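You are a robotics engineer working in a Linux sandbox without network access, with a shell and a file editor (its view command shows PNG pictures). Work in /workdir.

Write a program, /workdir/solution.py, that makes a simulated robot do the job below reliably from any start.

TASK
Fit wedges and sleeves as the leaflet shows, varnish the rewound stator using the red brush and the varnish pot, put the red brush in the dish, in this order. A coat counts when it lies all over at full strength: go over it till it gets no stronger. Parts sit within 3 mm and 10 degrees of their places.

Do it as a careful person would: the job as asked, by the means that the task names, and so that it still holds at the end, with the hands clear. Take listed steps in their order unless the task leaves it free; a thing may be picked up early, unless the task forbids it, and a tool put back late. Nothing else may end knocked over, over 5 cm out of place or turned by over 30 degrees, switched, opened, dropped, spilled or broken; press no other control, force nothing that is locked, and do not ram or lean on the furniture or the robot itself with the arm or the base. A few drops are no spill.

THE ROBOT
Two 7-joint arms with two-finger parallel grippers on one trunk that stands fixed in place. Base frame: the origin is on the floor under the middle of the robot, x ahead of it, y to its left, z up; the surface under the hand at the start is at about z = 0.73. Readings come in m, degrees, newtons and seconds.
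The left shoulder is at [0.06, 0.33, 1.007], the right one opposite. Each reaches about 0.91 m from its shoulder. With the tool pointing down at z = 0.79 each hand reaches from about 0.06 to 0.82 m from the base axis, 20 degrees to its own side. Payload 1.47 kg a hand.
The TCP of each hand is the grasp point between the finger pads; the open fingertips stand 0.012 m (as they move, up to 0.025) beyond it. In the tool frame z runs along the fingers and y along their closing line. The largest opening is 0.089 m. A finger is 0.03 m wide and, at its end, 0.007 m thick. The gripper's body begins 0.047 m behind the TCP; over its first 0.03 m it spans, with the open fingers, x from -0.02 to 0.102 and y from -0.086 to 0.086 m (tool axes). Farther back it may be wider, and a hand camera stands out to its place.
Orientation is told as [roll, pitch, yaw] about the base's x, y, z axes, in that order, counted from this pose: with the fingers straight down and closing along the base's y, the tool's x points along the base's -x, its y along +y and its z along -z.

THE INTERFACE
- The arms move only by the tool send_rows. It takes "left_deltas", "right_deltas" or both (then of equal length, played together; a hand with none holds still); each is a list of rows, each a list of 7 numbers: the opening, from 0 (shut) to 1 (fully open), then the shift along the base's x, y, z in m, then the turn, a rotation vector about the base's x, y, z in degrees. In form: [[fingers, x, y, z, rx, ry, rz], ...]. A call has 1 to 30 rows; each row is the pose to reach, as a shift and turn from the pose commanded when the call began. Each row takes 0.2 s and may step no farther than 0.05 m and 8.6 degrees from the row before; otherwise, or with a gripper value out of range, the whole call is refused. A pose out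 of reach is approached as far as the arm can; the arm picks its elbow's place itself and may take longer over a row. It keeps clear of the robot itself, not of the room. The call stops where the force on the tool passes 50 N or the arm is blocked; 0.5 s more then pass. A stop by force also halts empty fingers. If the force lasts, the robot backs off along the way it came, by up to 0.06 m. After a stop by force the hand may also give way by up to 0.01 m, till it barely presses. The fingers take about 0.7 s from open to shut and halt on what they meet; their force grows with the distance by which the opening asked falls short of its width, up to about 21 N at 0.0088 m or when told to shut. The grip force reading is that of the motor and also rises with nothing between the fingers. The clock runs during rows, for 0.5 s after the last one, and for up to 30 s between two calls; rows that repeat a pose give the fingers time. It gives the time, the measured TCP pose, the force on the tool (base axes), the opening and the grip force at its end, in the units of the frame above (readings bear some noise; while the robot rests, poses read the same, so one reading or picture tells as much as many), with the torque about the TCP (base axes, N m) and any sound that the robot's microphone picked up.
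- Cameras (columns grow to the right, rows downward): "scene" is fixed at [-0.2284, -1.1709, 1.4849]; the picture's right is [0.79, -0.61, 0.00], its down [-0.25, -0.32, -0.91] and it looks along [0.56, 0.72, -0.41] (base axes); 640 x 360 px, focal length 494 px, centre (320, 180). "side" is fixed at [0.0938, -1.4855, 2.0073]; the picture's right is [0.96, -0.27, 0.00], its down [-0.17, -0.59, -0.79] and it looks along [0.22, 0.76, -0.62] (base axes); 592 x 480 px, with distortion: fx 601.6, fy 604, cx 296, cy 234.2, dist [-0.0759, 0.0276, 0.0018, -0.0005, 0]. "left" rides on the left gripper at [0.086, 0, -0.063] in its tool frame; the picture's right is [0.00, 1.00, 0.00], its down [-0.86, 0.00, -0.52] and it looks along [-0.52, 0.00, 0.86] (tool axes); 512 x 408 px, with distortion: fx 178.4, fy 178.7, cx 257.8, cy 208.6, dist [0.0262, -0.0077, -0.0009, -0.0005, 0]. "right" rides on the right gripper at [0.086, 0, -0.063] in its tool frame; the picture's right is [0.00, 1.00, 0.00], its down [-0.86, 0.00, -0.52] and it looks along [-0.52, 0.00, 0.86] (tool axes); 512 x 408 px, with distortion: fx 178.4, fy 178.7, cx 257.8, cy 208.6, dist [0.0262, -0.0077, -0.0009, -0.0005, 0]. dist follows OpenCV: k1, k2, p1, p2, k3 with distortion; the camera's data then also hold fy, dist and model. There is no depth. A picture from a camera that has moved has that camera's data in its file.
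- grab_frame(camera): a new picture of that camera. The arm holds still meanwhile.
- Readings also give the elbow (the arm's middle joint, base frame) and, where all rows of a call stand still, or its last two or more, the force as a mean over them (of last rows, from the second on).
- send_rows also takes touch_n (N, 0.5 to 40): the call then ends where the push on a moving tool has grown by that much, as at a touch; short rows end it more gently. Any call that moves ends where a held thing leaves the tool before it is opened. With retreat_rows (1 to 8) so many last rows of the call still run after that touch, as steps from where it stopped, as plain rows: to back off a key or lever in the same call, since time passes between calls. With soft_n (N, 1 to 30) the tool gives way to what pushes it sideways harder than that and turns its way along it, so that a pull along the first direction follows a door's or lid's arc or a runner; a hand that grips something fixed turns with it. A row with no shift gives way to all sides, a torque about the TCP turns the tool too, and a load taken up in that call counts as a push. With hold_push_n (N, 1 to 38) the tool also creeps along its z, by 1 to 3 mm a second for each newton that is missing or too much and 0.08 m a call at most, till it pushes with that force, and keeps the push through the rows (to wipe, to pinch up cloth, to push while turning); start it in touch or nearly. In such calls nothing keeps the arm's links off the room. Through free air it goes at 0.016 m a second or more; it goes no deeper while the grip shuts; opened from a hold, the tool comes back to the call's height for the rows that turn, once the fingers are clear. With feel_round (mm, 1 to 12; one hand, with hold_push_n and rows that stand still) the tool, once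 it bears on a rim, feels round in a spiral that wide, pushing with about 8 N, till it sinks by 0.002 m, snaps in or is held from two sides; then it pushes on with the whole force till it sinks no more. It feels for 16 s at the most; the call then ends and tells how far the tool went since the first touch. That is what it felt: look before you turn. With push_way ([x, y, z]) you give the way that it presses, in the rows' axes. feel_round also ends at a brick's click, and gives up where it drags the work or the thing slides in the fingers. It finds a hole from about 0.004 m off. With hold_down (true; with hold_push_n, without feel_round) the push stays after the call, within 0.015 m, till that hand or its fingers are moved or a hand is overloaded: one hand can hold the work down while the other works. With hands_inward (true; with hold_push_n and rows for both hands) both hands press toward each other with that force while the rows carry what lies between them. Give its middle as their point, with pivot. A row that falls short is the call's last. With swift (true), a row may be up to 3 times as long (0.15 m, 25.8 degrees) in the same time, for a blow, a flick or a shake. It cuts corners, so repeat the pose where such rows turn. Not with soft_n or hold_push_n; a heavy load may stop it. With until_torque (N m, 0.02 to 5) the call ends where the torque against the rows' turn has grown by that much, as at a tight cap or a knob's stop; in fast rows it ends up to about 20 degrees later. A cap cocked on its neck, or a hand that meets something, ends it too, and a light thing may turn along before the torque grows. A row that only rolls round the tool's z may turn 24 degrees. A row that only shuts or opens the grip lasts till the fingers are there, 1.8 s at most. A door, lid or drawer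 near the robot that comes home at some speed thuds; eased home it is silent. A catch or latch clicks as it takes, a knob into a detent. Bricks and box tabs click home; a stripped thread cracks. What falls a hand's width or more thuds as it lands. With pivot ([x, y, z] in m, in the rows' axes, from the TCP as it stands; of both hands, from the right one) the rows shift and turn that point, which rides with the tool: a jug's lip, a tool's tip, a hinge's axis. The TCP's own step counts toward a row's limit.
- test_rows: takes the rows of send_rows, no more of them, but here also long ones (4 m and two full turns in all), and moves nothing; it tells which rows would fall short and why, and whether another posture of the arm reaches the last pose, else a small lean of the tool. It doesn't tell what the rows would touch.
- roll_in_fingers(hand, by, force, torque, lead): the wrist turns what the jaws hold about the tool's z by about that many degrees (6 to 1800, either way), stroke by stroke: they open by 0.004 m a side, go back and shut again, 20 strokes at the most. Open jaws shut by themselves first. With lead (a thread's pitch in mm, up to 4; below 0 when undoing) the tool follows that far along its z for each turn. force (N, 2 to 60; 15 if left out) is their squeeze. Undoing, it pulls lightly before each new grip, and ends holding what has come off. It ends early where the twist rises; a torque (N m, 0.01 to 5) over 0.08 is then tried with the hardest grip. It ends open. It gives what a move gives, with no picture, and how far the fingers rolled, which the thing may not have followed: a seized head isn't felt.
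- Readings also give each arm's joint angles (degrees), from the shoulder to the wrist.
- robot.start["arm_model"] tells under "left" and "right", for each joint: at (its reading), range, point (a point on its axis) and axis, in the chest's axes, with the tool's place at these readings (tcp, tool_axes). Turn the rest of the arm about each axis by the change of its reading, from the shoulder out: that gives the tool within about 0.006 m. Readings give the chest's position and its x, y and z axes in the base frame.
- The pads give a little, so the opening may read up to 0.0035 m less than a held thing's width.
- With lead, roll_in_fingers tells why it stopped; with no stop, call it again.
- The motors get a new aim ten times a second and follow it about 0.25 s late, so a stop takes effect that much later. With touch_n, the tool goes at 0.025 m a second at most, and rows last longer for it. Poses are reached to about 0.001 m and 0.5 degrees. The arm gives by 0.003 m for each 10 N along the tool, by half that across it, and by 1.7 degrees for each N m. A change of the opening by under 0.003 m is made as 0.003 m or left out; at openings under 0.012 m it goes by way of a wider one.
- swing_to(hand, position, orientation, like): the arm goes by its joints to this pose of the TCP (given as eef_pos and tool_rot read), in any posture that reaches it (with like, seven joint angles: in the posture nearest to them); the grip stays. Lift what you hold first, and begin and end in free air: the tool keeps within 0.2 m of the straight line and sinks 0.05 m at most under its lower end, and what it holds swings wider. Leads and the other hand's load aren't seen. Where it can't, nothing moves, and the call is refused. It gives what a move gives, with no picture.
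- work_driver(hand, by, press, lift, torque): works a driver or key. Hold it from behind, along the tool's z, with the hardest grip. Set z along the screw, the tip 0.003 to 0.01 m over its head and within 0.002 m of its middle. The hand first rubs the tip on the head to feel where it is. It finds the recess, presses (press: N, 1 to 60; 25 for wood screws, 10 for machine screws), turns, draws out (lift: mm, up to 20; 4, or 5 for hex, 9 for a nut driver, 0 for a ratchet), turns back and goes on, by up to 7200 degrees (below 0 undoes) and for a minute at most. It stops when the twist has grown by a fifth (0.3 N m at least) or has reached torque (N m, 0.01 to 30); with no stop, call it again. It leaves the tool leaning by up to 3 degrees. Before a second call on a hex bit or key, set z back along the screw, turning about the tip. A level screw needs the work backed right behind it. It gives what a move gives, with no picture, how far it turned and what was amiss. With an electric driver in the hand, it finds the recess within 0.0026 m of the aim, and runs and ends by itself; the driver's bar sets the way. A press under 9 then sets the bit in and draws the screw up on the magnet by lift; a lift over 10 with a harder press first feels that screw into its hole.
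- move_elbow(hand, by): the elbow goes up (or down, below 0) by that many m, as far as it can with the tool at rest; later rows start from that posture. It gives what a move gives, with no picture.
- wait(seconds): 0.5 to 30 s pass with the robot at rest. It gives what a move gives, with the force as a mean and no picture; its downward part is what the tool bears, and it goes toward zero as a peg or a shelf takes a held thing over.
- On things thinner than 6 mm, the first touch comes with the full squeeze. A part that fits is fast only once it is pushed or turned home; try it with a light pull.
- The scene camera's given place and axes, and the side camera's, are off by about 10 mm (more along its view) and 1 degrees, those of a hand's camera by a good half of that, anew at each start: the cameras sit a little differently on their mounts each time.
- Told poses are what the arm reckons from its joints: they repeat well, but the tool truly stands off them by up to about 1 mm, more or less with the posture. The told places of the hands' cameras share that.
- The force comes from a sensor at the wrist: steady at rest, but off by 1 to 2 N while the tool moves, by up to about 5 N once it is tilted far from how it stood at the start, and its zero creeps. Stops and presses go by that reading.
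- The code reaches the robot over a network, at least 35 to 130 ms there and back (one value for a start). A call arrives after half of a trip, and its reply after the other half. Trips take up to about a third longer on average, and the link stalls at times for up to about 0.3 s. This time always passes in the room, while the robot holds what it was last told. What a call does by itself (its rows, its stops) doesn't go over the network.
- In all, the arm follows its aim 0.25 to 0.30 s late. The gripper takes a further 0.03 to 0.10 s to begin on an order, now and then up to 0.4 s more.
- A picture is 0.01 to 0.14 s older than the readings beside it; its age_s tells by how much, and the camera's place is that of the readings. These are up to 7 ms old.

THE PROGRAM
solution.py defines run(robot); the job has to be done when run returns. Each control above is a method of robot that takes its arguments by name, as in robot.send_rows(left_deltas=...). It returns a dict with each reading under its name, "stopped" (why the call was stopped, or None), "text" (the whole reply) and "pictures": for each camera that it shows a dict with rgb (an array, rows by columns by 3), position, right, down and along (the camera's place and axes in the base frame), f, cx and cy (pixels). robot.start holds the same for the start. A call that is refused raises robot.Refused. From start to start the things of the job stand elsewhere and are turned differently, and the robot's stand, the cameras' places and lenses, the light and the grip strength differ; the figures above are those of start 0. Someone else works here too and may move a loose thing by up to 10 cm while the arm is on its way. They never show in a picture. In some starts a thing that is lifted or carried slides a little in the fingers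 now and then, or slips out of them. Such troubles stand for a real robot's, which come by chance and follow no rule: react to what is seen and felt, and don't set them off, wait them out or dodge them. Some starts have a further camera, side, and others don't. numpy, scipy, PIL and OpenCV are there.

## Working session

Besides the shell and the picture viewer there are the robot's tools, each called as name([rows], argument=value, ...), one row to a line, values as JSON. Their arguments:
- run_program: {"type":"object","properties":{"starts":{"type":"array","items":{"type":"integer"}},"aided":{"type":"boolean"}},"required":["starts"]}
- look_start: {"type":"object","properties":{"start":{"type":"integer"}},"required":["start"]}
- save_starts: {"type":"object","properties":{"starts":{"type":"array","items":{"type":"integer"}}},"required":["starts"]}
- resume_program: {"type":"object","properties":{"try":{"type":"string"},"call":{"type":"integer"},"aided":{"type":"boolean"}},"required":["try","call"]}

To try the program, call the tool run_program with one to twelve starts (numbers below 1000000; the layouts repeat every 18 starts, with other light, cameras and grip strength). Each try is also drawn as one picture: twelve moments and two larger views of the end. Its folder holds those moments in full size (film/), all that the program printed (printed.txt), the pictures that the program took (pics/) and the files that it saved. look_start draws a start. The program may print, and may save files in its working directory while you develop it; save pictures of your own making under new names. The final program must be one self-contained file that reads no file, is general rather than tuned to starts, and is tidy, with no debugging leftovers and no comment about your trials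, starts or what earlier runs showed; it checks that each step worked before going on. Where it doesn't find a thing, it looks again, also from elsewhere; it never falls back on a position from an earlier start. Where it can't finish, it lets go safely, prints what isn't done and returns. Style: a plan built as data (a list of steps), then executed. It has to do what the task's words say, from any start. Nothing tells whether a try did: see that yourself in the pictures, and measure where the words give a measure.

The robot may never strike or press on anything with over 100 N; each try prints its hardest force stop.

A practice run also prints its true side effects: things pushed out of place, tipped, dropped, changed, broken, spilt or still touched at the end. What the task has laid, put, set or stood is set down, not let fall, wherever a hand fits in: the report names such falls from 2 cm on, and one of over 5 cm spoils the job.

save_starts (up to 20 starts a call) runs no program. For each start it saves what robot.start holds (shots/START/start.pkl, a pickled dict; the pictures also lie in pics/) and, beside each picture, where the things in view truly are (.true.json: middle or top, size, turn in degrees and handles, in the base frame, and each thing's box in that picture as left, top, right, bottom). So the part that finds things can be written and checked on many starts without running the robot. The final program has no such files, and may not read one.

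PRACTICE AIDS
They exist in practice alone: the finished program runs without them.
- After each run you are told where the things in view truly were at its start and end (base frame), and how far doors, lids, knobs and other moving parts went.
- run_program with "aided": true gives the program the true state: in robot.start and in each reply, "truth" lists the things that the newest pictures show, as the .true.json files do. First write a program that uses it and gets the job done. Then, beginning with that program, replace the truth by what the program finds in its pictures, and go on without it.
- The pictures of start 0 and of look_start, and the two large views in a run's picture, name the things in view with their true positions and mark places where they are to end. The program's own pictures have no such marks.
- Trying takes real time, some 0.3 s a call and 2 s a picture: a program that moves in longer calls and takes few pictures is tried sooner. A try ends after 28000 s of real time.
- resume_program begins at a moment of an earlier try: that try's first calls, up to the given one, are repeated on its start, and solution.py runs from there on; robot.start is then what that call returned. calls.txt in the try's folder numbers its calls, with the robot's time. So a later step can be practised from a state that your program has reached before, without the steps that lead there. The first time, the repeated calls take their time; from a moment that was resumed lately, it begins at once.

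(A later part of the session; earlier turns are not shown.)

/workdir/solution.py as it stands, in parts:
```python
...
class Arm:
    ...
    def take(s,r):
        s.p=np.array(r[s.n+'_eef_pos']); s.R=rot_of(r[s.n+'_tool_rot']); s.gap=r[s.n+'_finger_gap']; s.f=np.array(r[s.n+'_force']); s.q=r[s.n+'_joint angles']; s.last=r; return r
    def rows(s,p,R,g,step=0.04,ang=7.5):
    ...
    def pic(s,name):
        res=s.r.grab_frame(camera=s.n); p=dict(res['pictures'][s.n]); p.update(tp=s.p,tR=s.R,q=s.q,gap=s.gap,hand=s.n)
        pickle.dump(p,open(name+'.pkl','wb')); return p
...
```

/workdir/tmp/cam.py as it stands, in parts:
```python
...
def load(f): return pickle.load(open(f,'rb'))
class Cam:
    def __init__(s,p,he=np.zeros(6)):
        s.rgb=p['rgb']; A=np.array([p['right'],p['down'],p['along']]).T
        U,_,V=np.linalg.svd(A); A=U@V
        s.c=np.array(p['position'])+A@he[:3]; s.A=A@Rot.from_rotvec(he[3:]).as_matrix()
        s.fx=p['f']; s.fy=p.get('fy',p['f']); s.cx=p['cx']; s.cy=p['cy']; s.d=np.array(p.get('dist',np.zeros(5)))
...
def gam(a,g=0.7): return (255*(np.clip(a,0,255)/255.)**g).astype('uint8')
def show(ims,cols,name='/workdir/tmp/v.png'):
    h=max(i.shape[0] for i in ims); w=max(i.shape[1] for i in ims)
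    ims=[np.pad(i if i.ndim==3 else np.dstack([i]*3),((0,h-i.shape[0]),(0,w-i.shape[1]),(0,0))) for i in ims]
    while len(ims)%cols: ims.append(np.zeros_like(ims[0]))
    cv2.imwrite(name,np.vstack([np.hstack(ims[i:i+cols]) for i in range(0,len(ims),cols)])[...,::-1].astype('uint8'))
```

```bash
mkdir -p /workdir/src; cd /workdir/src; cat > a_base.py <<'E'
"""Wedge, sleeve and varnish a rewound stator.

The left hand fits the wedges and sleeves, the right hand works the brush.
All things are found in the pictures of the two hand cameras.
Lengths are in metres and angles in degrees, in the robot's base frame.
"""
from collections import namedtuple

import cv2
import numpy as np
from scipy.optimize import least_squares
from scipy.spatial.transform import Rotation

# ------------------------------------------------------------------ the robot
SHOULDER = {"left": np.array([0.06, 0.33, 1.007]), "right": np.array([0.06, -0.33, 1.007])}
WRIST_BEHIND, WRIST_ASIDE = 0.247, 0.076    # the wrist's centre, from the TCP
STRETCH_RANGE = (0.27, 0.628)               # usable distance from shoulder to wrist
FULL_GAP = 0.0887
FINGERTIP, FINGER_HALF = 0.0245, 0.015      # end of the shut fingers beyond the TCP; half their width
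CAMERA_IN_TOOL = np.array([0.086, 0.0, -0.063])
UP = np.array([0.0, 0.0, 1.0])


class Trouble(Exception):
    """A step did not go as planned."""


# ------------------------------------------------------------------- geometry
def wrap(angle):
    return (angle + 180.0) % 360.0 - 180.0


def unit(vector):
    return vector / np.linalg.norm(vector, axis=-1, keepdims=True)


def toward(azimuth):
    """Level unit vector(s) in that direction."""
    a = np.radians(azimuth)
    return np.stack([np.cos(a), np.sin(a), np.zeros_like(a)], -1)


def azimuth_of(vector):
    return np.degrees(np.arctan2(vector[..., 1], vector[..., 0]))


def at_height(point, z):
    return np.array([point[0], point[1], z])


def level_distance(a, b):
    return np.linalg.norm((np.asarray(a) - b)[..., :2], axis=-1)


def tool_axes(heading, lean):
    """Tool axes (columns) with the camera toward `heading` and the fingers leaning that way."""
    return Rotation.from_euler("ZY", [heading, -lean], degrees=True).as_matrix() * [1, -1, -1]


class Pose(namedtuple("Pose", "position heading lean")):
    """A pose of the TCP in which the fingers close along a level line."""

    @property
    def axes(self):
        return tool_axes(self.heading, self.lean)

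    @classmethod
    def putting(cls, in_tool, place, heading, lean):
        """The pose that brings the tool point `in_tool` to `place`."""
        return cls(place - tool_axes(heading, lean) @ in_tool, heading, lean)

    def shifted(self, shift):
        return self._replace(position=self.position + shift)

    def to_base(self, in_tool):
        return self.position + in_tool @ self.axes.T


# ------------------------------------------------------------------- pictures
class View:
    """One picture of a hand camera, with the camera's place corrected for its mount."""

    def __init__(self, picture, mount, gap):
        self.rgb = picture["rgb"].astype(np.float32)
        self.matrix = np.array([[picture["f"], 0, picture["cx"]],
                                [0, picture.get("fy", picture["f"]), picture["cy"]], [0, 0, 1]])
        self.distortion = np.array(picture.get("dist", np.zeros(5)), float)
        axes = np.array([picture["right"], picture["down"], picture["along"]]).T
        self.told = np.array(picture["position"]), Rotation.from_matrix(axes).as_matrix()
        self.gap = gap
        self.remount(mount)

    def remount(self, mount):
        """`mount`: the camera's shift and turn (radians) from its told place, in its own axes."""
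        position, axes = self.told
        self.position = position + axes @ mount[:3]
        self.axes = axes @ Rotation.from_rotvec(mount[3:]).as_matrix()

    def project(self, points):
        local = (points - self.position) @ self.axes
        depth = np.maximum(local[..., 2], 1e-3)
        x, y = np.clip(local[..., 0] / depth, -1.9, 1.9), np.clip(local[..., 1] / depth, -1.9, 1.9)
        k1, k2, p1, p2, k3 = self.distortion
        r2 = x * x + y * y
        radial = 1 + r2 * (k1 + r2 * (k2 + r2 * k3))
        u = x * radial + 2 * p1 * x * y + p2 * (r2 + 2 * x * x)
        v = y * radial + 2 * p2 * x * y + p1 * (r2 + 2 * y * y)
        return np.stack([u, v], -1) * np.diag(self.matrix)[:2] + self.matrix[:2, 2]

    def ray(self, pixel):
        flat = cv2.undistortPoints(np.array([[pixel]], float), self.matrix, self.distortion)[0, 0]
        return unit(self.axes @ np.append(flat, 1.0))

    def sample(self, image, points):
        """What `image` (this picture, or a map made of it) shows at these points."""
        pixels = self.project(points).astype(np.float32)
        grid = pixels.reshape(-1, pixels.shape[-2], 2)
        values = cv2.remap(image, grid, None, cv2.INTER_LINEAR)
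        return values.reshape(pixels.shape[:-1] + image.shape[2:])


# --------------------------------------------------------------------- motion
class Arm:
    ROW_SHIFT, ROW_TURN = 0.045, 8.0

    def __init__(self, robot, side):
        self.robot, self.side = robot, side
        self.mount = np.zeros(6)
        self.read(robot.start)
        self.opening = self.gap

    def read(self, reply):
        """Takes over the readings of a reply and returns why the call was stopped, if it was."""
        turn = Rotation.from_euler("xyz", reply[self.side + "_tool_rot"], degrees=True)
        self.position = np.array(reply[self.side + "_eef_pos"])
        self.axes = turn.as_matrix() * [-1, 1, -1]
        self.force = np.array(reply[self.side + "_force"])
        self.gap = reply[self.side + "_finger_gap"]
        return reply["stopped"]

    @property
    def pose(self):
        lean = np.degrees(np.arctan2(self.axes[2, 0], -self.axes[2, 2]))
        return Pose(self.position, azimuth_of(self.axes[:, 1]) + 90.0, lean)

    def outward(self, point):
        return azimuth_of(point - SHOULDER[self.side])

    def twist(self, pose):
        """How far the camera is turned from pointing away from the shoulder."""
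        return wrap(pose.heading - self.outward(pose.position - WRIST_BEHIND * pose.axes[:, 2]))

    def stretch(self, pose):
        """Distance from the shoulder to the wrist's centre."""
        along = pose.axes[:, 2]
        back = SHOULDER[self.side] - (pose.position - WRIST_BEHIND * along)
        return np.linalg.norm(back - WRIST_ASIDE * unit(back - (back @ along) * along))

    def reaches(self, pose):
        return STRETCH_RANGE[0] < self.stretch(pose) < STRETCH_RANGE[1] and abs(self.twist(pose)) < 155

    def within_reach(self, pose):
        """The pose, drawn toward the shoulder as far as needed."""
        while self.stretch(pose) > STRETCH_RANGE[1] and level_distance(pose.position, SHOULDER[self.side]) > 0.3:
            pose = pose.shifted(-0.004 * toward(self.outward(pose.position)))
        return pose

    def path(self, start, end, row_shift=ROW_SHIFT):
        """Poses, one for each row, from `start` to `end`; the wrist turns the way its joint allows."""
        turn = wrap(end.heading - start.heading)
        turn += 360.0 * np.round((self.twist(end) - self.twist(start) - turn) / 360.0)
        tilt, shift = end.lean - start.lean, end.position - start.position
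        count = int(max(np.linalg.norm(shift) / row_shift, np.hypot(turn, tilt) / self.ROW_TURN)) + 1
        return [Pose(start.position + t * shift, start.heading + t * turn, start.lean + t * tilt)
                for t in np.arange(1, count + 1) / count]

    def rows(self, poses):
        opening = float(np.clip(self.opening / FULL_GAP, 0, 1))
        return [[opening, *(pose.position - self.position).tolist(),
                 *Rotation.from_matrix(pose.axes @ self.axes.T).as_rotvec(degrees=True).tolist()]
                for pose in poses]

    def send(self, rows, **options):
        return self.read(self.robot.send_rows(**{self.side + "_deltas": rows}, **options))

    def move(self, *waypoints, row_shift=ROW_SHIFT):
        """Goes through the waypoints in free air."""
        waypoints = list(waypoints)
        for _ in range(4 * len(waypoints) + 4):
            legs = [self.path(a, b, row_shift) for a, b in zip([self.pose] + waypoints, waypoints)]
            poses = sum(legs, []) + waypoints[-1:]
            count = min(30, sum(np.cumprod([abs(row[6]) < 160 for row in self.rows(poses)])))
            stopped = self.send(self.rows(poses[:count]))
            if stopped:
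                raise Trouble(stopped)
            if count == len(poses):
                return
            passed = np.searchsorted(np.cumsum([len(leg) for leg in legs]), count, "right")
            waypoints = waypoints[min(passed, len(waypoints) - 1):]
        raise Trouble(f"the {self.side} arm does not get to its pose")

    def look(self):
        picture = self.robot.grab_frame(camera=self.side)["pictures"][self.side]
        return View(picture, self.mount, self.gap)

    def pose_to_see(self, target, height, twist, lean, slant=12.0):
        """A pose with the camera at `height` and `target` in the part of the picture that the fingers leave free."""
        heading = self.outward(target) + twist
        camera = at_height(target, height) + (height - target[2]) * np.tan(np.radians(slant - lean)) * toward(heading)
        return self.within_reach(Pose.putting(CAMERA_IN_TOOL, camera, heading, lean))

E
cat > dev.py <<'E'

# ---- development wrapper (not part of the final program)
import pickle, time, traceback
class Rec:
    def __init__(s,robot):
        s._r=robot; s.start=robot.start; s.Refused=robot.Refused; s.log=[('start',{},s._strip(robot.start))]; s.truth=robot.start.get('truth'); s.t=0
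    def _strip(s,r):
        r=dict(r)
        if r.get('pictures'): r['pictures']={k:{**v,'rgb':cv2.imencode('.png',v['rgb'])[1]} for k,v in r['pictures'].items()}
        return r
    def __getattr__(s,n):
        f=getattr(s._r,n)
        def g(**kw):
            r=f(**kw); s.log.append((n,kw,s._strip(r)))
            if 'truth' in r: s.truth=r['truth']
            s.t=r.get('time_s',s.t)
            if r.get('stopped') and not kw.get('touch_n'): print(f'   [call {len(s.log)-1} stopped: {r["stopped"]}]')
            return r
        return g
    def mark(s,name): s.log[-1][1]['_mark']=name
_run=run
def run(robot):
    global REC
    REC=Rec(robot)
    try: _run(REC)
    except Exception: traceback.print_exc(file=__import__('sys').stdout)
    finally: pickle.dump(REC.log,open('log.pkl','wb'))
E
cat > x_collect.py <<'E'
def run(robot):
    L=Arm(robot,'left'); R=Arm(robot,'right'); L.opening=R.opening=0
    seen={}
    def shot(A,pose,name):
        try: A.move(pose)
        except Trouble as e: print(name,e)
        A.look(); robot.mark(name)
        err=np.linalg.norm(A.position-pose.position)
        j=robot.log[-2][2][A.side+'_joint angles']
        if err>0.003: print(name,'err',round(err,4),round(A.stretch(pose),3),round(A.twist(pose)),j)
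        A.send([[0,0,0,0,0,0,0]])
        for t in robot.truth: seen[(t['name'],tuple(t.get('centre',t.get('top'))))]=t
    def cam(A,c,tw,lean): return A.within_reach(Pose.putting(CAMERA_IN_TOOL,np.array(c),A.outward(np.array(c))+tw,lean))
    shot(R,cam(R,[0.42,-0.25,1.15],130,0),'rs0')
    shot(R,cam(R,[0.55,-0.22,1.15],70,25),'rs1')
    shot(R,cam(R,[0.62,-0.36,1.15],0,30),'rs2')
    R.move(Pose(np.array([0.36,-0.40,1.10]),0,0))
    shot(L,cam(L,[0.42,0.08,1.15],-130,0),'ls0')
    shot(L,cam(L,[0.55,0.04,1.15],-70,25),'ls1')
    g=lambda n:[t for k,t in seen.items() if k[0]==n]
    st=g('rewound stator')[0]; C=at_height(np.array(st['centre'])-0.0093*toward(st['yaw']+90),0.8195)
    for i,(h,tw,le) in enumerate([(1.01,-100,5),(1.03,-50,25),(1.05,0,45),(1.0,0,0),(1.03,50,25),(1.01,100,5)]):
        shot(L,L.pose_to_see(C,h,tw,le),f'lc{i}')
    shot(L,cam(L,[0.55,0.30,1.10],70,25),'ls2')
    W=np.mean([t['centre'] for t in g('slot wedge')],0); S=np.mean([t['centre'] for t in g('yellow sleeve')+g('blue sleeve')],0)
    M=(2*W+S)/3
    for i,(h,tw,le,sl) in enumerate([(0.98,70,0,22),(1.0,0,20,12),(0.98,-70,0,22)]):
        shot(L,L.pose_to_see(M,h+0.02,tw,le,sl),f'lr{i}')
    L.move(Pose(np.array([0.36,0.40,1.10]),0,0))
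    for i,(h,tw,le) in enumerate([(1.03,-70,20),(1.05,0,45),(1.0,0,5),(1.03,70,20)]):
        shot(R,R.pose_to_see(C,h,tw,le),f'rc{i}')
    for n,k in [('red brush','b'),('varnish pot','p'),('dish','d')]:
        t=g(n)[0]; P=np.array(t.get('centre',t.get('top')))
        shot(R,R.pose_to_see(P,1.04,30,25),'r'+k)
    pickle.dump(list(seen.values()),open('truth.pkl','wb'))
    r=robot.test_rows(right_deltas=[[0,0.1,0,0,0,0,0],[0,0.9,0,0,0,0,0]]); print({k:v for k,v in r.items()})
E
cat a_base.py x_collect.py dev.py > ../solution.py
```

```text
(no output)
```

run_program(starts=[11,1], aided=true)

```text
start 11: the program ran to its end; ended at 75 s after 69 calls; force stops 0; side effects: none; picture: runs/015_start11/film.png
truly, at the start (base frame, m): slot wedge middle [0.642, 0.195, 0.768], turned 0.0 degrees; slot wedge middle [0.688, 0.231, 0.768], turned 0.0 degrees; slot wedge middle [0.688, 0.195, 0.768], turned 0.0 degrees; slot wedge middle [0.688, 0.159, 0.768], turned 0.0 degrees; slot wedge middle [0.728, 0.231, 0.768], turned 0.0 degrees; slot wedge middle [0.728, 0.195, 0.768], turned 0.0 degrees; yellow sleeve middle [0.55, 0.249, 0.761], turned -90.0 degrees; blue sleeve middle [0.55, 0.177, 0.761], turned -90.0 degrees; yellow sleeve middle [0.55, 0.213, 0.761], turned -90.0 degrees; blue sleeve middle [0.55, 0.141, 0.761], turned -90.0 degrees; red brush middle [0.511, -0.349, 0.737], turned 117.0 degrees; rewound stator middle [0.725, 0.008, 0.812], turned -167.0 degrees; varnish pot middle [0.638, -0.295, 0.761], turned -66.0 degrees; dish top [0.674, -0.43, 0.734], turned -90.0 degrees
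truly, at the end (base frame, m): slot wedge middle [0.642, 0.231, 0.768], turned 0.0 degrees; slot wedge middle [0.642, 0.195, 0.768], turned 0.0 degrees; slot wedge middle [0.642, 0.159, 0.768], turned 0.0 degrees; slot wedge middle [0.688, 0.231, 0.768], turned 0.0 degrees; slot wedge middle [0.688, 0.195, 0.768], turned 0.0 degrees; slot wedge middle [0.688, 0.159, 0.768], turned 0.0 degrees; slot wedge middle [0.728, 0.231, 0.768], turned 0.0 degrees; slot wedge middle [0.728, 0.195, 0.768], turned 0.0 degrees; slot wedge middle [0.722, 0.159, 0.768], turned 0.0 degrees; yellow sleeve middle [0.55, 0.249, 0.761], turned -90.0 degrees; blue sleeve middle [0.55, 0.177, 0.761], turned -90.0 degrees; yellow sleeve middle [0.55, 0.213, 0.761], turned -90.0 degrees; blue sleeve middle [0.55, 0.141, 0.761], turned -90.0 degrees; red brush middle [0.511, -0.349, 0.737], turned 117.0 degrees; rewound stator middle [0.725, 0.008, 0.812], turned -167.0 degrees; varnish pot middle [0.638, -0.295, 0.761], turned -66.0 degrees
.0 degrees; no clear posture reaches the last pose from here)', 'right hand would fall short': 'row 2 (row 2: the arm is stretched; short by 0.619 m and 0.0 degrees; no clear posture reaches the last pose from here)', 'truth': [{'name': 'slot wedge', 'centre': [0.642, 0.231, 0.768], 'size': [0.003, 0.006, 0.064], 'yaw': 0.0, 'tilt': 6, 'foot_top_z': [0.736, 0.8]}, {'name': 'slot wedge', 'centre': [0.642, 0.195, 0.768], 'size': [0.003, 0.006, 0.064], 'yaw': 0.0, 'tilt': 6, 'foot_top_z': [0.736, 0.8]}, {'name': 'slot wedge', 'centre': [0.642, 0.159, 0.768], 'size': [0.003, 0.006, 0.064], 'yaw': 0.0, 'tilt': 6, 'foot_top_z': [0.736, 0.8]}, {'name': 'slot wedge', 'centre': [0.688, 0.231, 0.768], 'size': [0.003, 0.006, 0.064], 'yaw': 0.0, 'tilt': 6, 'foot_top_z':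 [0.736, 0.8]}, {'name': 'slot wedge', 'centre': [0.688, 0.195, 0.768], 'size': [0.003, 0.006, 0.064], 'yaw': 0.0, 'tilt': 6, 'foot_top_z': [0.736, 0.8]}, {'name': 'slot wedge', 'centre': [0.688, 0.159, 0.768], 'size': [0.003, 0.006, 0.064], 'yaw': 0.0, 'tilt': 6, 'foot_top_z': [0.736, 0.8]}, {'name': 'slot wedge', 'centre': [0.728, 0.231, 0.768], 'size': [0.003, 0.006, 0.064], 'yaw': 0.0, 'tilt': 6, 'foot_top_z': [0.736, 0.8]}, {'name': 'slot wedge', 'centre': [0.728, 0.195, 0.768], 'size': [0.003, 0.006, 0.064], 'yaw': 0.0, 'tilt': 6, 'foot_top_z': [0.736, 0.8]}, {'name': 'slot wedge', 'centre': [0.722, 0.159, 0.768], 'size': [0.003, 0.006, 0.064], 'yaw': 0.0, 'tilt': 6, 'foot_top_z': [0.736, 0.8]}, {'name': 'yellow sleeve', 'centre': [0.55, 0.249, 0.761], 'size': [0.008, 0.008, 0.042], 'yaw': -90.0, 'tilt': 0, 'foot_top_z': [0.74, 0.782]}, {'name': 'blue sleeve', 'centre': [0.55, 0.177, 0.761], 'size': [0.008, 0.008, 0.042], 'yaw': -90.0, 'tilt': 0, 'foot_top_z': [0.74, 0.782]}, {'name': 'yellow sleeve', 'centre': [0.55, 0.213, 0.761], 'size': [0.008, 0.008, 0.042], 'yaw': -90.0, 'tilt': 0, 'foot_top_z': [0.74, 0.782]}, {'name': 'blue sleeve', 'centre': [0.55, 0.141, 0.761], 'size': [0.008, 0.008, 0.042], 'yaw': -90.0, 'tilt': 0, 'foot_top_z': [0.74, 0.782]}, {'name': 'red brush', 'centre': [0.511, -0.349, 0.737], 'size': [0.156, 0.026, 0.015], 'yaw': 117.0, 'tilt': 0, 'foot_top_z': [0.73, 0.745]}, {'name': 'rewound stator', 'centre': [0.725, 0.008, 0.812], 'size': [0.186, 0.205, 0.158], 'yaw': -167.0, 'tilt': 0, 'foot_top_z': [0.733, 0.891]}, {'name': 'varnish pot', 'centre': [0.638, -0.295, 0.761], 'size': [0.09, 0.09, 0.062], 'yaw': -66.0, 'tilt': 0, 'foot_top_z': [0.73, 0.792]}], 'pictures': {}}

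start 1: the program ran to its end; ended at 79 s after 69 calls; force stops 0; side effects: none; picture: runs/015_start1/film.png
truly, at the start (base frame, m): slot wedge middle [0.592, 0.231, 0.768], turned 0.0 degrees; slot wedge middle [0.592, 0.195, 0.768], turned 0.0 degrees; slot wedge middle [0.592, 0.159, 0.768], turned 0.0 degrees; slot wedge middle [0.638, 0.231, 0.768], turned 0.0 degrees; slot wedge middle [0.638, 0.195, 0.768], turned 0.0 degrees; slot wedge middle [0.638, 0.159, 0.768], turned 0.0 degrees; slot wedge middle [0.678, 0.231, 0.768], turned 0.0 degrees; slot wedge middle [0.678, 0.195, 0.768], turned 0.0 degrees; slot wedge middle [0.672, 0.159, 0.768], turned 0.0 degrees; yellow sleeve middle [0.5, 0.249, 0.761], turned -90.0 degrees; blue sleeve middle [0.5, 0.177, 0.761], turned -90.0 degrees; yellow sleeve middle [0.5, 0.213, 0.761], turned -90.0 degrees; blue sleeve middle [0.5, 0.141, 0.761], turned -90.0 degrees; red brush middle [0.62, -0.243, 0.737], turned -168.0 degrees; rewound stator middle [0.54, -0.022, 0.812], turned 148.0 degrees; varnish pot middle [0.83, -0.222, 0.761], turned 171.0 degrees
truly, at the end (base frame, m): slot wedge middle [0.592, 0.231, 0.768], turned 0.0 degrees; slot wedge middle [0.592, 0.195, 0.768], turned 0.0 degrees; slot wedge middle [0.592, 0.159, 0.768], turned 0.0 degrees; slot wedge middle [0.638, 0.231, 0.768], turned 0.0 degrees; slot wedge middle [0.638, 0.195, 0.768], turned 0.0 degrees; slot wedge middle [0.638, 0.159, 0.768], turned 0.0 degrees; slot wedge middle [0.678, 0.231, 0.768], turned 0.0 degrees; slot wedge middle [0.678, 0.195, 0.768], turned 0.0 degrees; slot wedge middle [0.672, 0.159, 0.768], turned 0.0 degrees; yellow sleeve middle [0.5, 0.249, 0.761], turned -90.0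 degrees; blue sleeve middle [0.5, 0.177, 0.761], turned -90.0 degrees; yellow sleeve middle [0.5, 0.213, 0.761], turned -90.0 degrees; blue sleeve middle [0.5, 0.141, 0.761], turned -90.0 degrees; red brush middle [0.62, -0.243, 0.737], turned -168.0 degrees; rewound stator middle [0.54, -0.022, 0.812], turned 148.0 degrees; varnish pot middle [0.83, -0.222, 0.761], turned 171.0 degrees
 and 0.0 degrees; no clear posture reaches the last pose from here)', 'right hand would fall short': 'row 2 (row 2: the arm is stretched; short by 0.588 m and 0.0 degrees; no clear posture reaches the last pose from here)', 'truth': [{'name': 'slot wedge', 'centre': [0.592, 0.231, 0.768], 'size': [0.003, 0.006, 0.064], 'yaw': 0.0, 'tilt': 6, 'foot_top_z': [0.736, 0.8]}, {'name': 'slot wedge', 'centre': [0.592, 0.195, 0.768], 'size': [0.003, 0.006, 0.064], 'yaw': 0.0, 'tilt': 6, 'foot_top_z': [0.736, 0.8]}, {'name': 'slot wedge', 'centre': [0.592, 0.159, 0.768], 'size': [0.003, 0.006, 0.064], 'yaw': 0.0, 'tilt': 6, 'foot_top_z': [0.736, 0.8]}, {'name': 'slot wedge', 'centre': [0.638, 0.231, 0.768], 'size': [0.003, 0.006, 0.064], 'yaw': 0.0, 'tilt': 6, 'foot_top_z': [0.736, 0.8]}, {'name': 'slot wedge', 'centre': [0.638, 0.195, 0.768], 'size': [0.003, 0.006, 0.064], 'yaw': 0.0, 'tilt': 6, 'foot_top_z': [0.736, 0.8]}, {'name': 'slot wedge', 'centre': [0.638, 0.159, 0.768], 'size': [0.003, 0.006, 0.064], 'yaw': 0.0, 'tilt': 6, 'foot_top_z': [0.736, 0.8]}, {'name': 'slot wedge', 'centre': [0.678, 0.231, 0.768], 'size': [0.003, 0.006, 0.064], 'yaw': 0.0, 'tilt': 6, 'foot_top_z': [0.736, 0.8]}, {'name': 'slot wedge', 'centre': [0.678, 0.195, 0.768], 'size': [0.003, 0.006, 0.064], 'yaw': 0.0, 'tilt': 6, 'foot_top_z': [0.736, 0.8]}, {'name': 'slot wedge', 'centre': [0.672, 0.159, 0.768], 'size':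 [0.003, 0.006, 0.064], 'yaw': 0.0, 'tilt': 6, 'foot_top_z': [0.736, 0.8]}, {'name': 'yellow sleeve', 'centre': [0.5, 0.249, 0.761], 'size': [0.008, 0.008, 0.042], 'yaw': -90.0, 'tilt': 0, 'foot_top_z': [0.74, 0.782]}, {'name': 'blue sleeve', 'centre': [0.5, 0.177, 0.761], 'size': [0.008, 0.008, 0.042], 'yaw': -90.0, 'tilt': 0, 'foot_top_z': [0.74, 0.782]}, {'name': 'yellow sleeve', 'centre': [0.5, 0.213, 0.761], 'size': [0.008, 0.008, 0.042], 'yaw': -90.0, 'tilt': 0, 'foot_top_z': [0.74, 0.782]}, {'name': 'blue sleeve', 'centre': [0.5, 0.141, 0.761], 'size': [0.008, 0.008, 0.042], 'yaw': -90.0, 'tilt': 0, 'foot_top_z': [0.74, 0.782]}, {'name': 'red brush', 'centre': [0.62, -0.243, 0.737], 'size': [0.156, 0.026, 0.015], 'yaw': -168.0, 'tilt': 0, 'foot_top_z': [0.73, 0.745]}, {'name': 'rewound stator', 'centre': [0.54, -0.022, 0.812], 'size': [0.186, 0.205, 0.158], 'yaw': 148.0, 'tilt': 0, 'foot_top_z': [0.733, 0.891]}, {'name': 'varnish pot', 'centre': [0.83, -0.222, 0.761], 'size': [0.09, 0.09, 0.062], 'yaw': 171.0, 'tilt': 0, 'foot_top_z': [0.73, 0.792]}], 'pictures': {}}
```

```bash
cd /workdir
cut -c1-300 runs/015_start11/printed.txt; cut -c1-300 runs/015_start1/printed.txt; cat > tmp/ds.py <<'E'
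import pickle,cv2,numpy as np,glob
def loadlog(d):
    log=pickle.load(open(d+'/log.pkl','rb'))
    for n,kw,r in log:
        for p in (r.get('pictures') or {}).values(): p['rgb']=cv2.imdecode(p['rgb'],1)
    return log
def shots(d):
    o={}; last=None
    for n,kw,r in loadlog(d):
        if 'left_eef_pos' in r: last=r
        if '_mark' in kw: o[kw['_mark']]=dict(r['pictures'][kw['camera']],reading=last,side=kw['camera'])
    return o
def truth(d):
    th=pickle.load(open(d+'/truth.pkl','rb')); o={}
    for t in th: o.setdefault(t['name'],[]).append(t)
    return o
def show(ims,cols,name='/workdir/tmp/v.png'):
    h=max(i.shape[0] for i in ims); w=max(i.shape[1] for i in ims)
    ims=[np.pad(np.clip(i if i.ndim==3 else np.dstack([i]*3),0,255),((0,h-i.shape[0]),(0,w-i.shape[1]),(0,0))) for i in ims]
    while len(ims)%cols: ims.append(np.zeros_like(ims[0]))
    cv2.imwrite(name,np.vstack([np.hstack(ims[i:i+cols]) for i in range(0,len(ims),cols)])[...,::-1].astype('uint8'))
def label(im,t):
    im=np.ascontiguousarray(np.clip(im,0,255).astype('uint8')); 
    if im.ndim==2: im=np.dstack([im]*3).copy()
    cv2.putText(im,str(t),(3,16),0,0.55,(0,255,0),1); return im
E
cd tmp; python -c "
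from ds import *
s=shots('../runs/015_start1')
show([label(cv2.resize(p['rgb'][::-1,::-1],None,fx=.65,fy=.65,interpolation=cv2.INTER_AREA),k) for k,p in s.items()],6)"
```

```text
{'stopped': None, 'text': 'right hand would fall short: row 2 (row 2: the arm is stretched; short by 0.619 m and 0.0 degrees; no clear posture reaches the last pose from here)', 'right hand would fall short': 'row 2 (row 2: the arm is stretched; short by 0.619 m and 0.0 degrees; no clear posture rea
{'stopped': None, 'text': 'right hand would fall short: row 2 (row 2: the arm is stretched; short by 0.588 m and 0.0 degrees; no clear posture reaches the last pose from here)', 'right hand would fall short': 'row 2 (row 2: the arm is stretched; short by 0.588 m and 0.0 degrees; no clear posture rea
```

View /workdir/tmp/v.png

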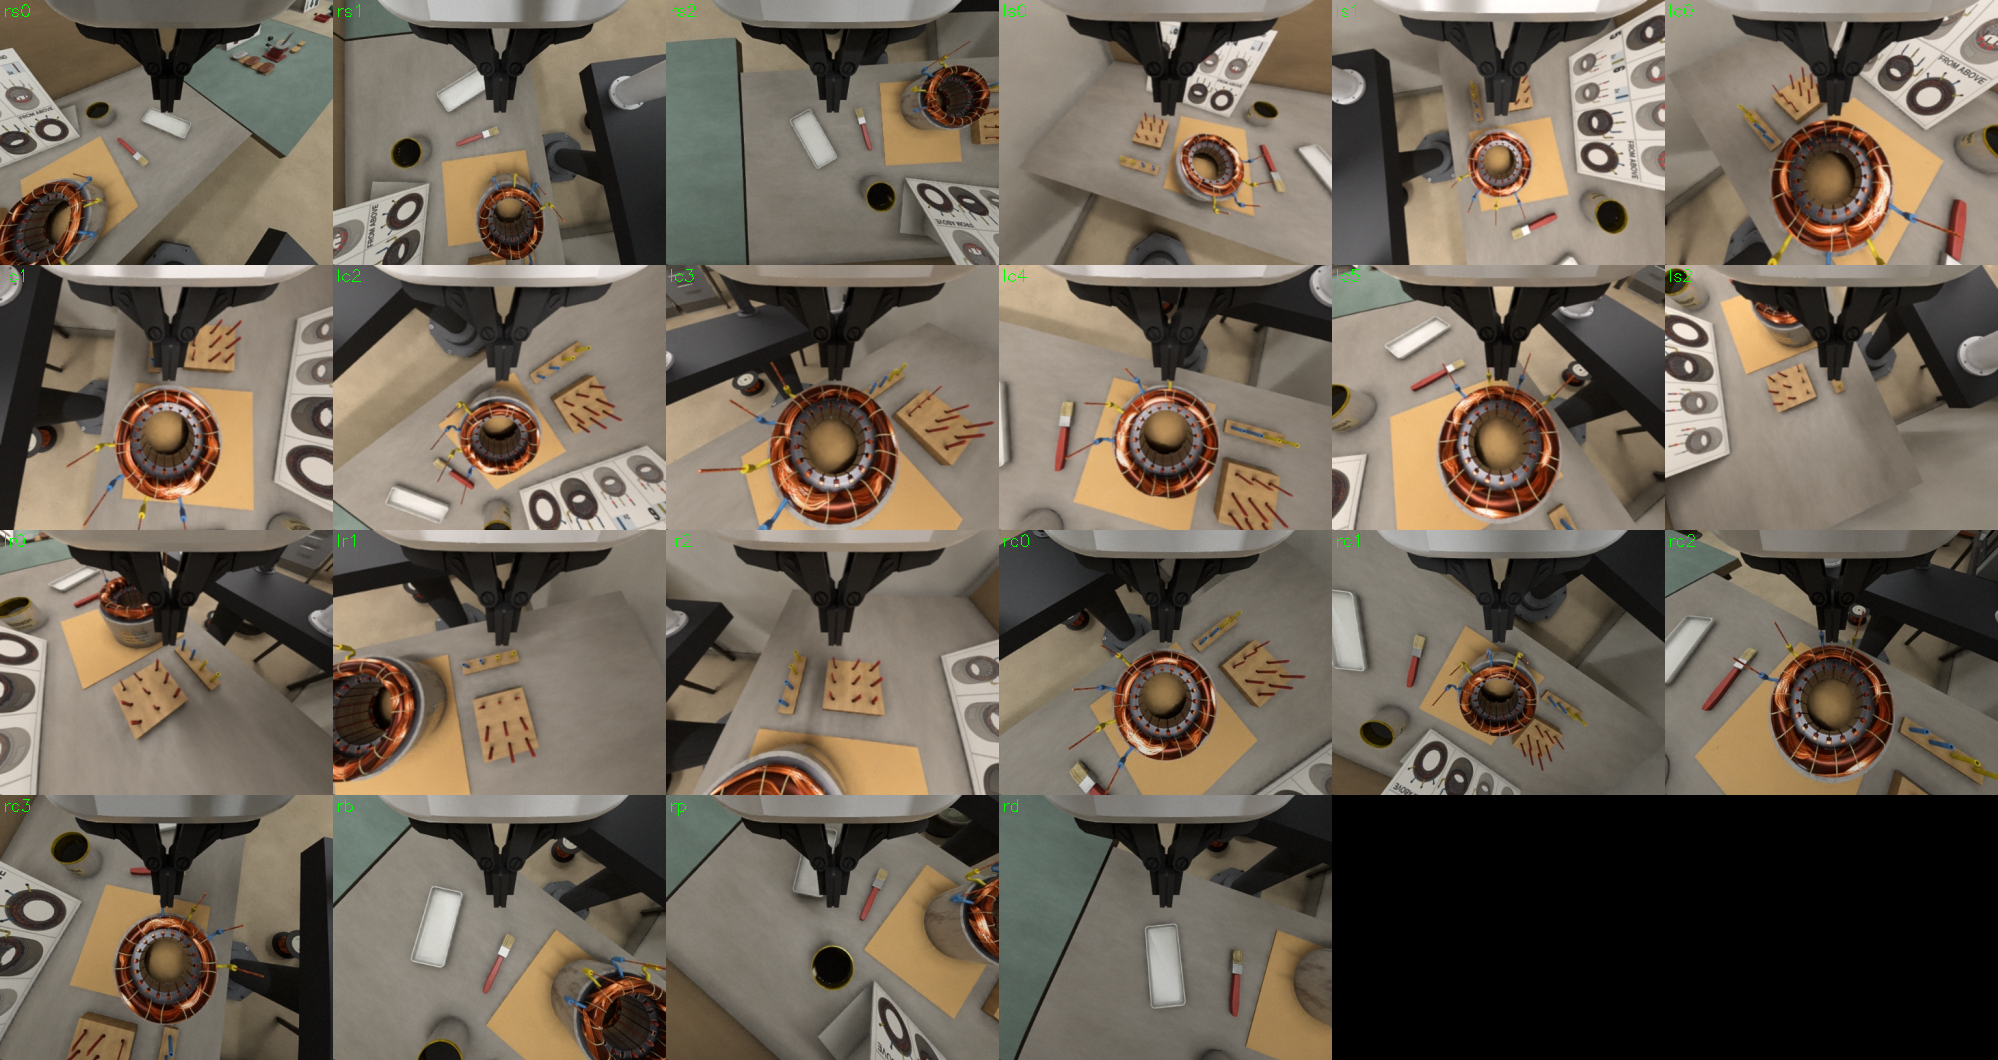

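```bash
cd /workdir/src; sed -i '/test_rows/d' x_collect.py; cat a_base.py x_collect.py dev.py > ../solution.py
```

```text
(no output)
```

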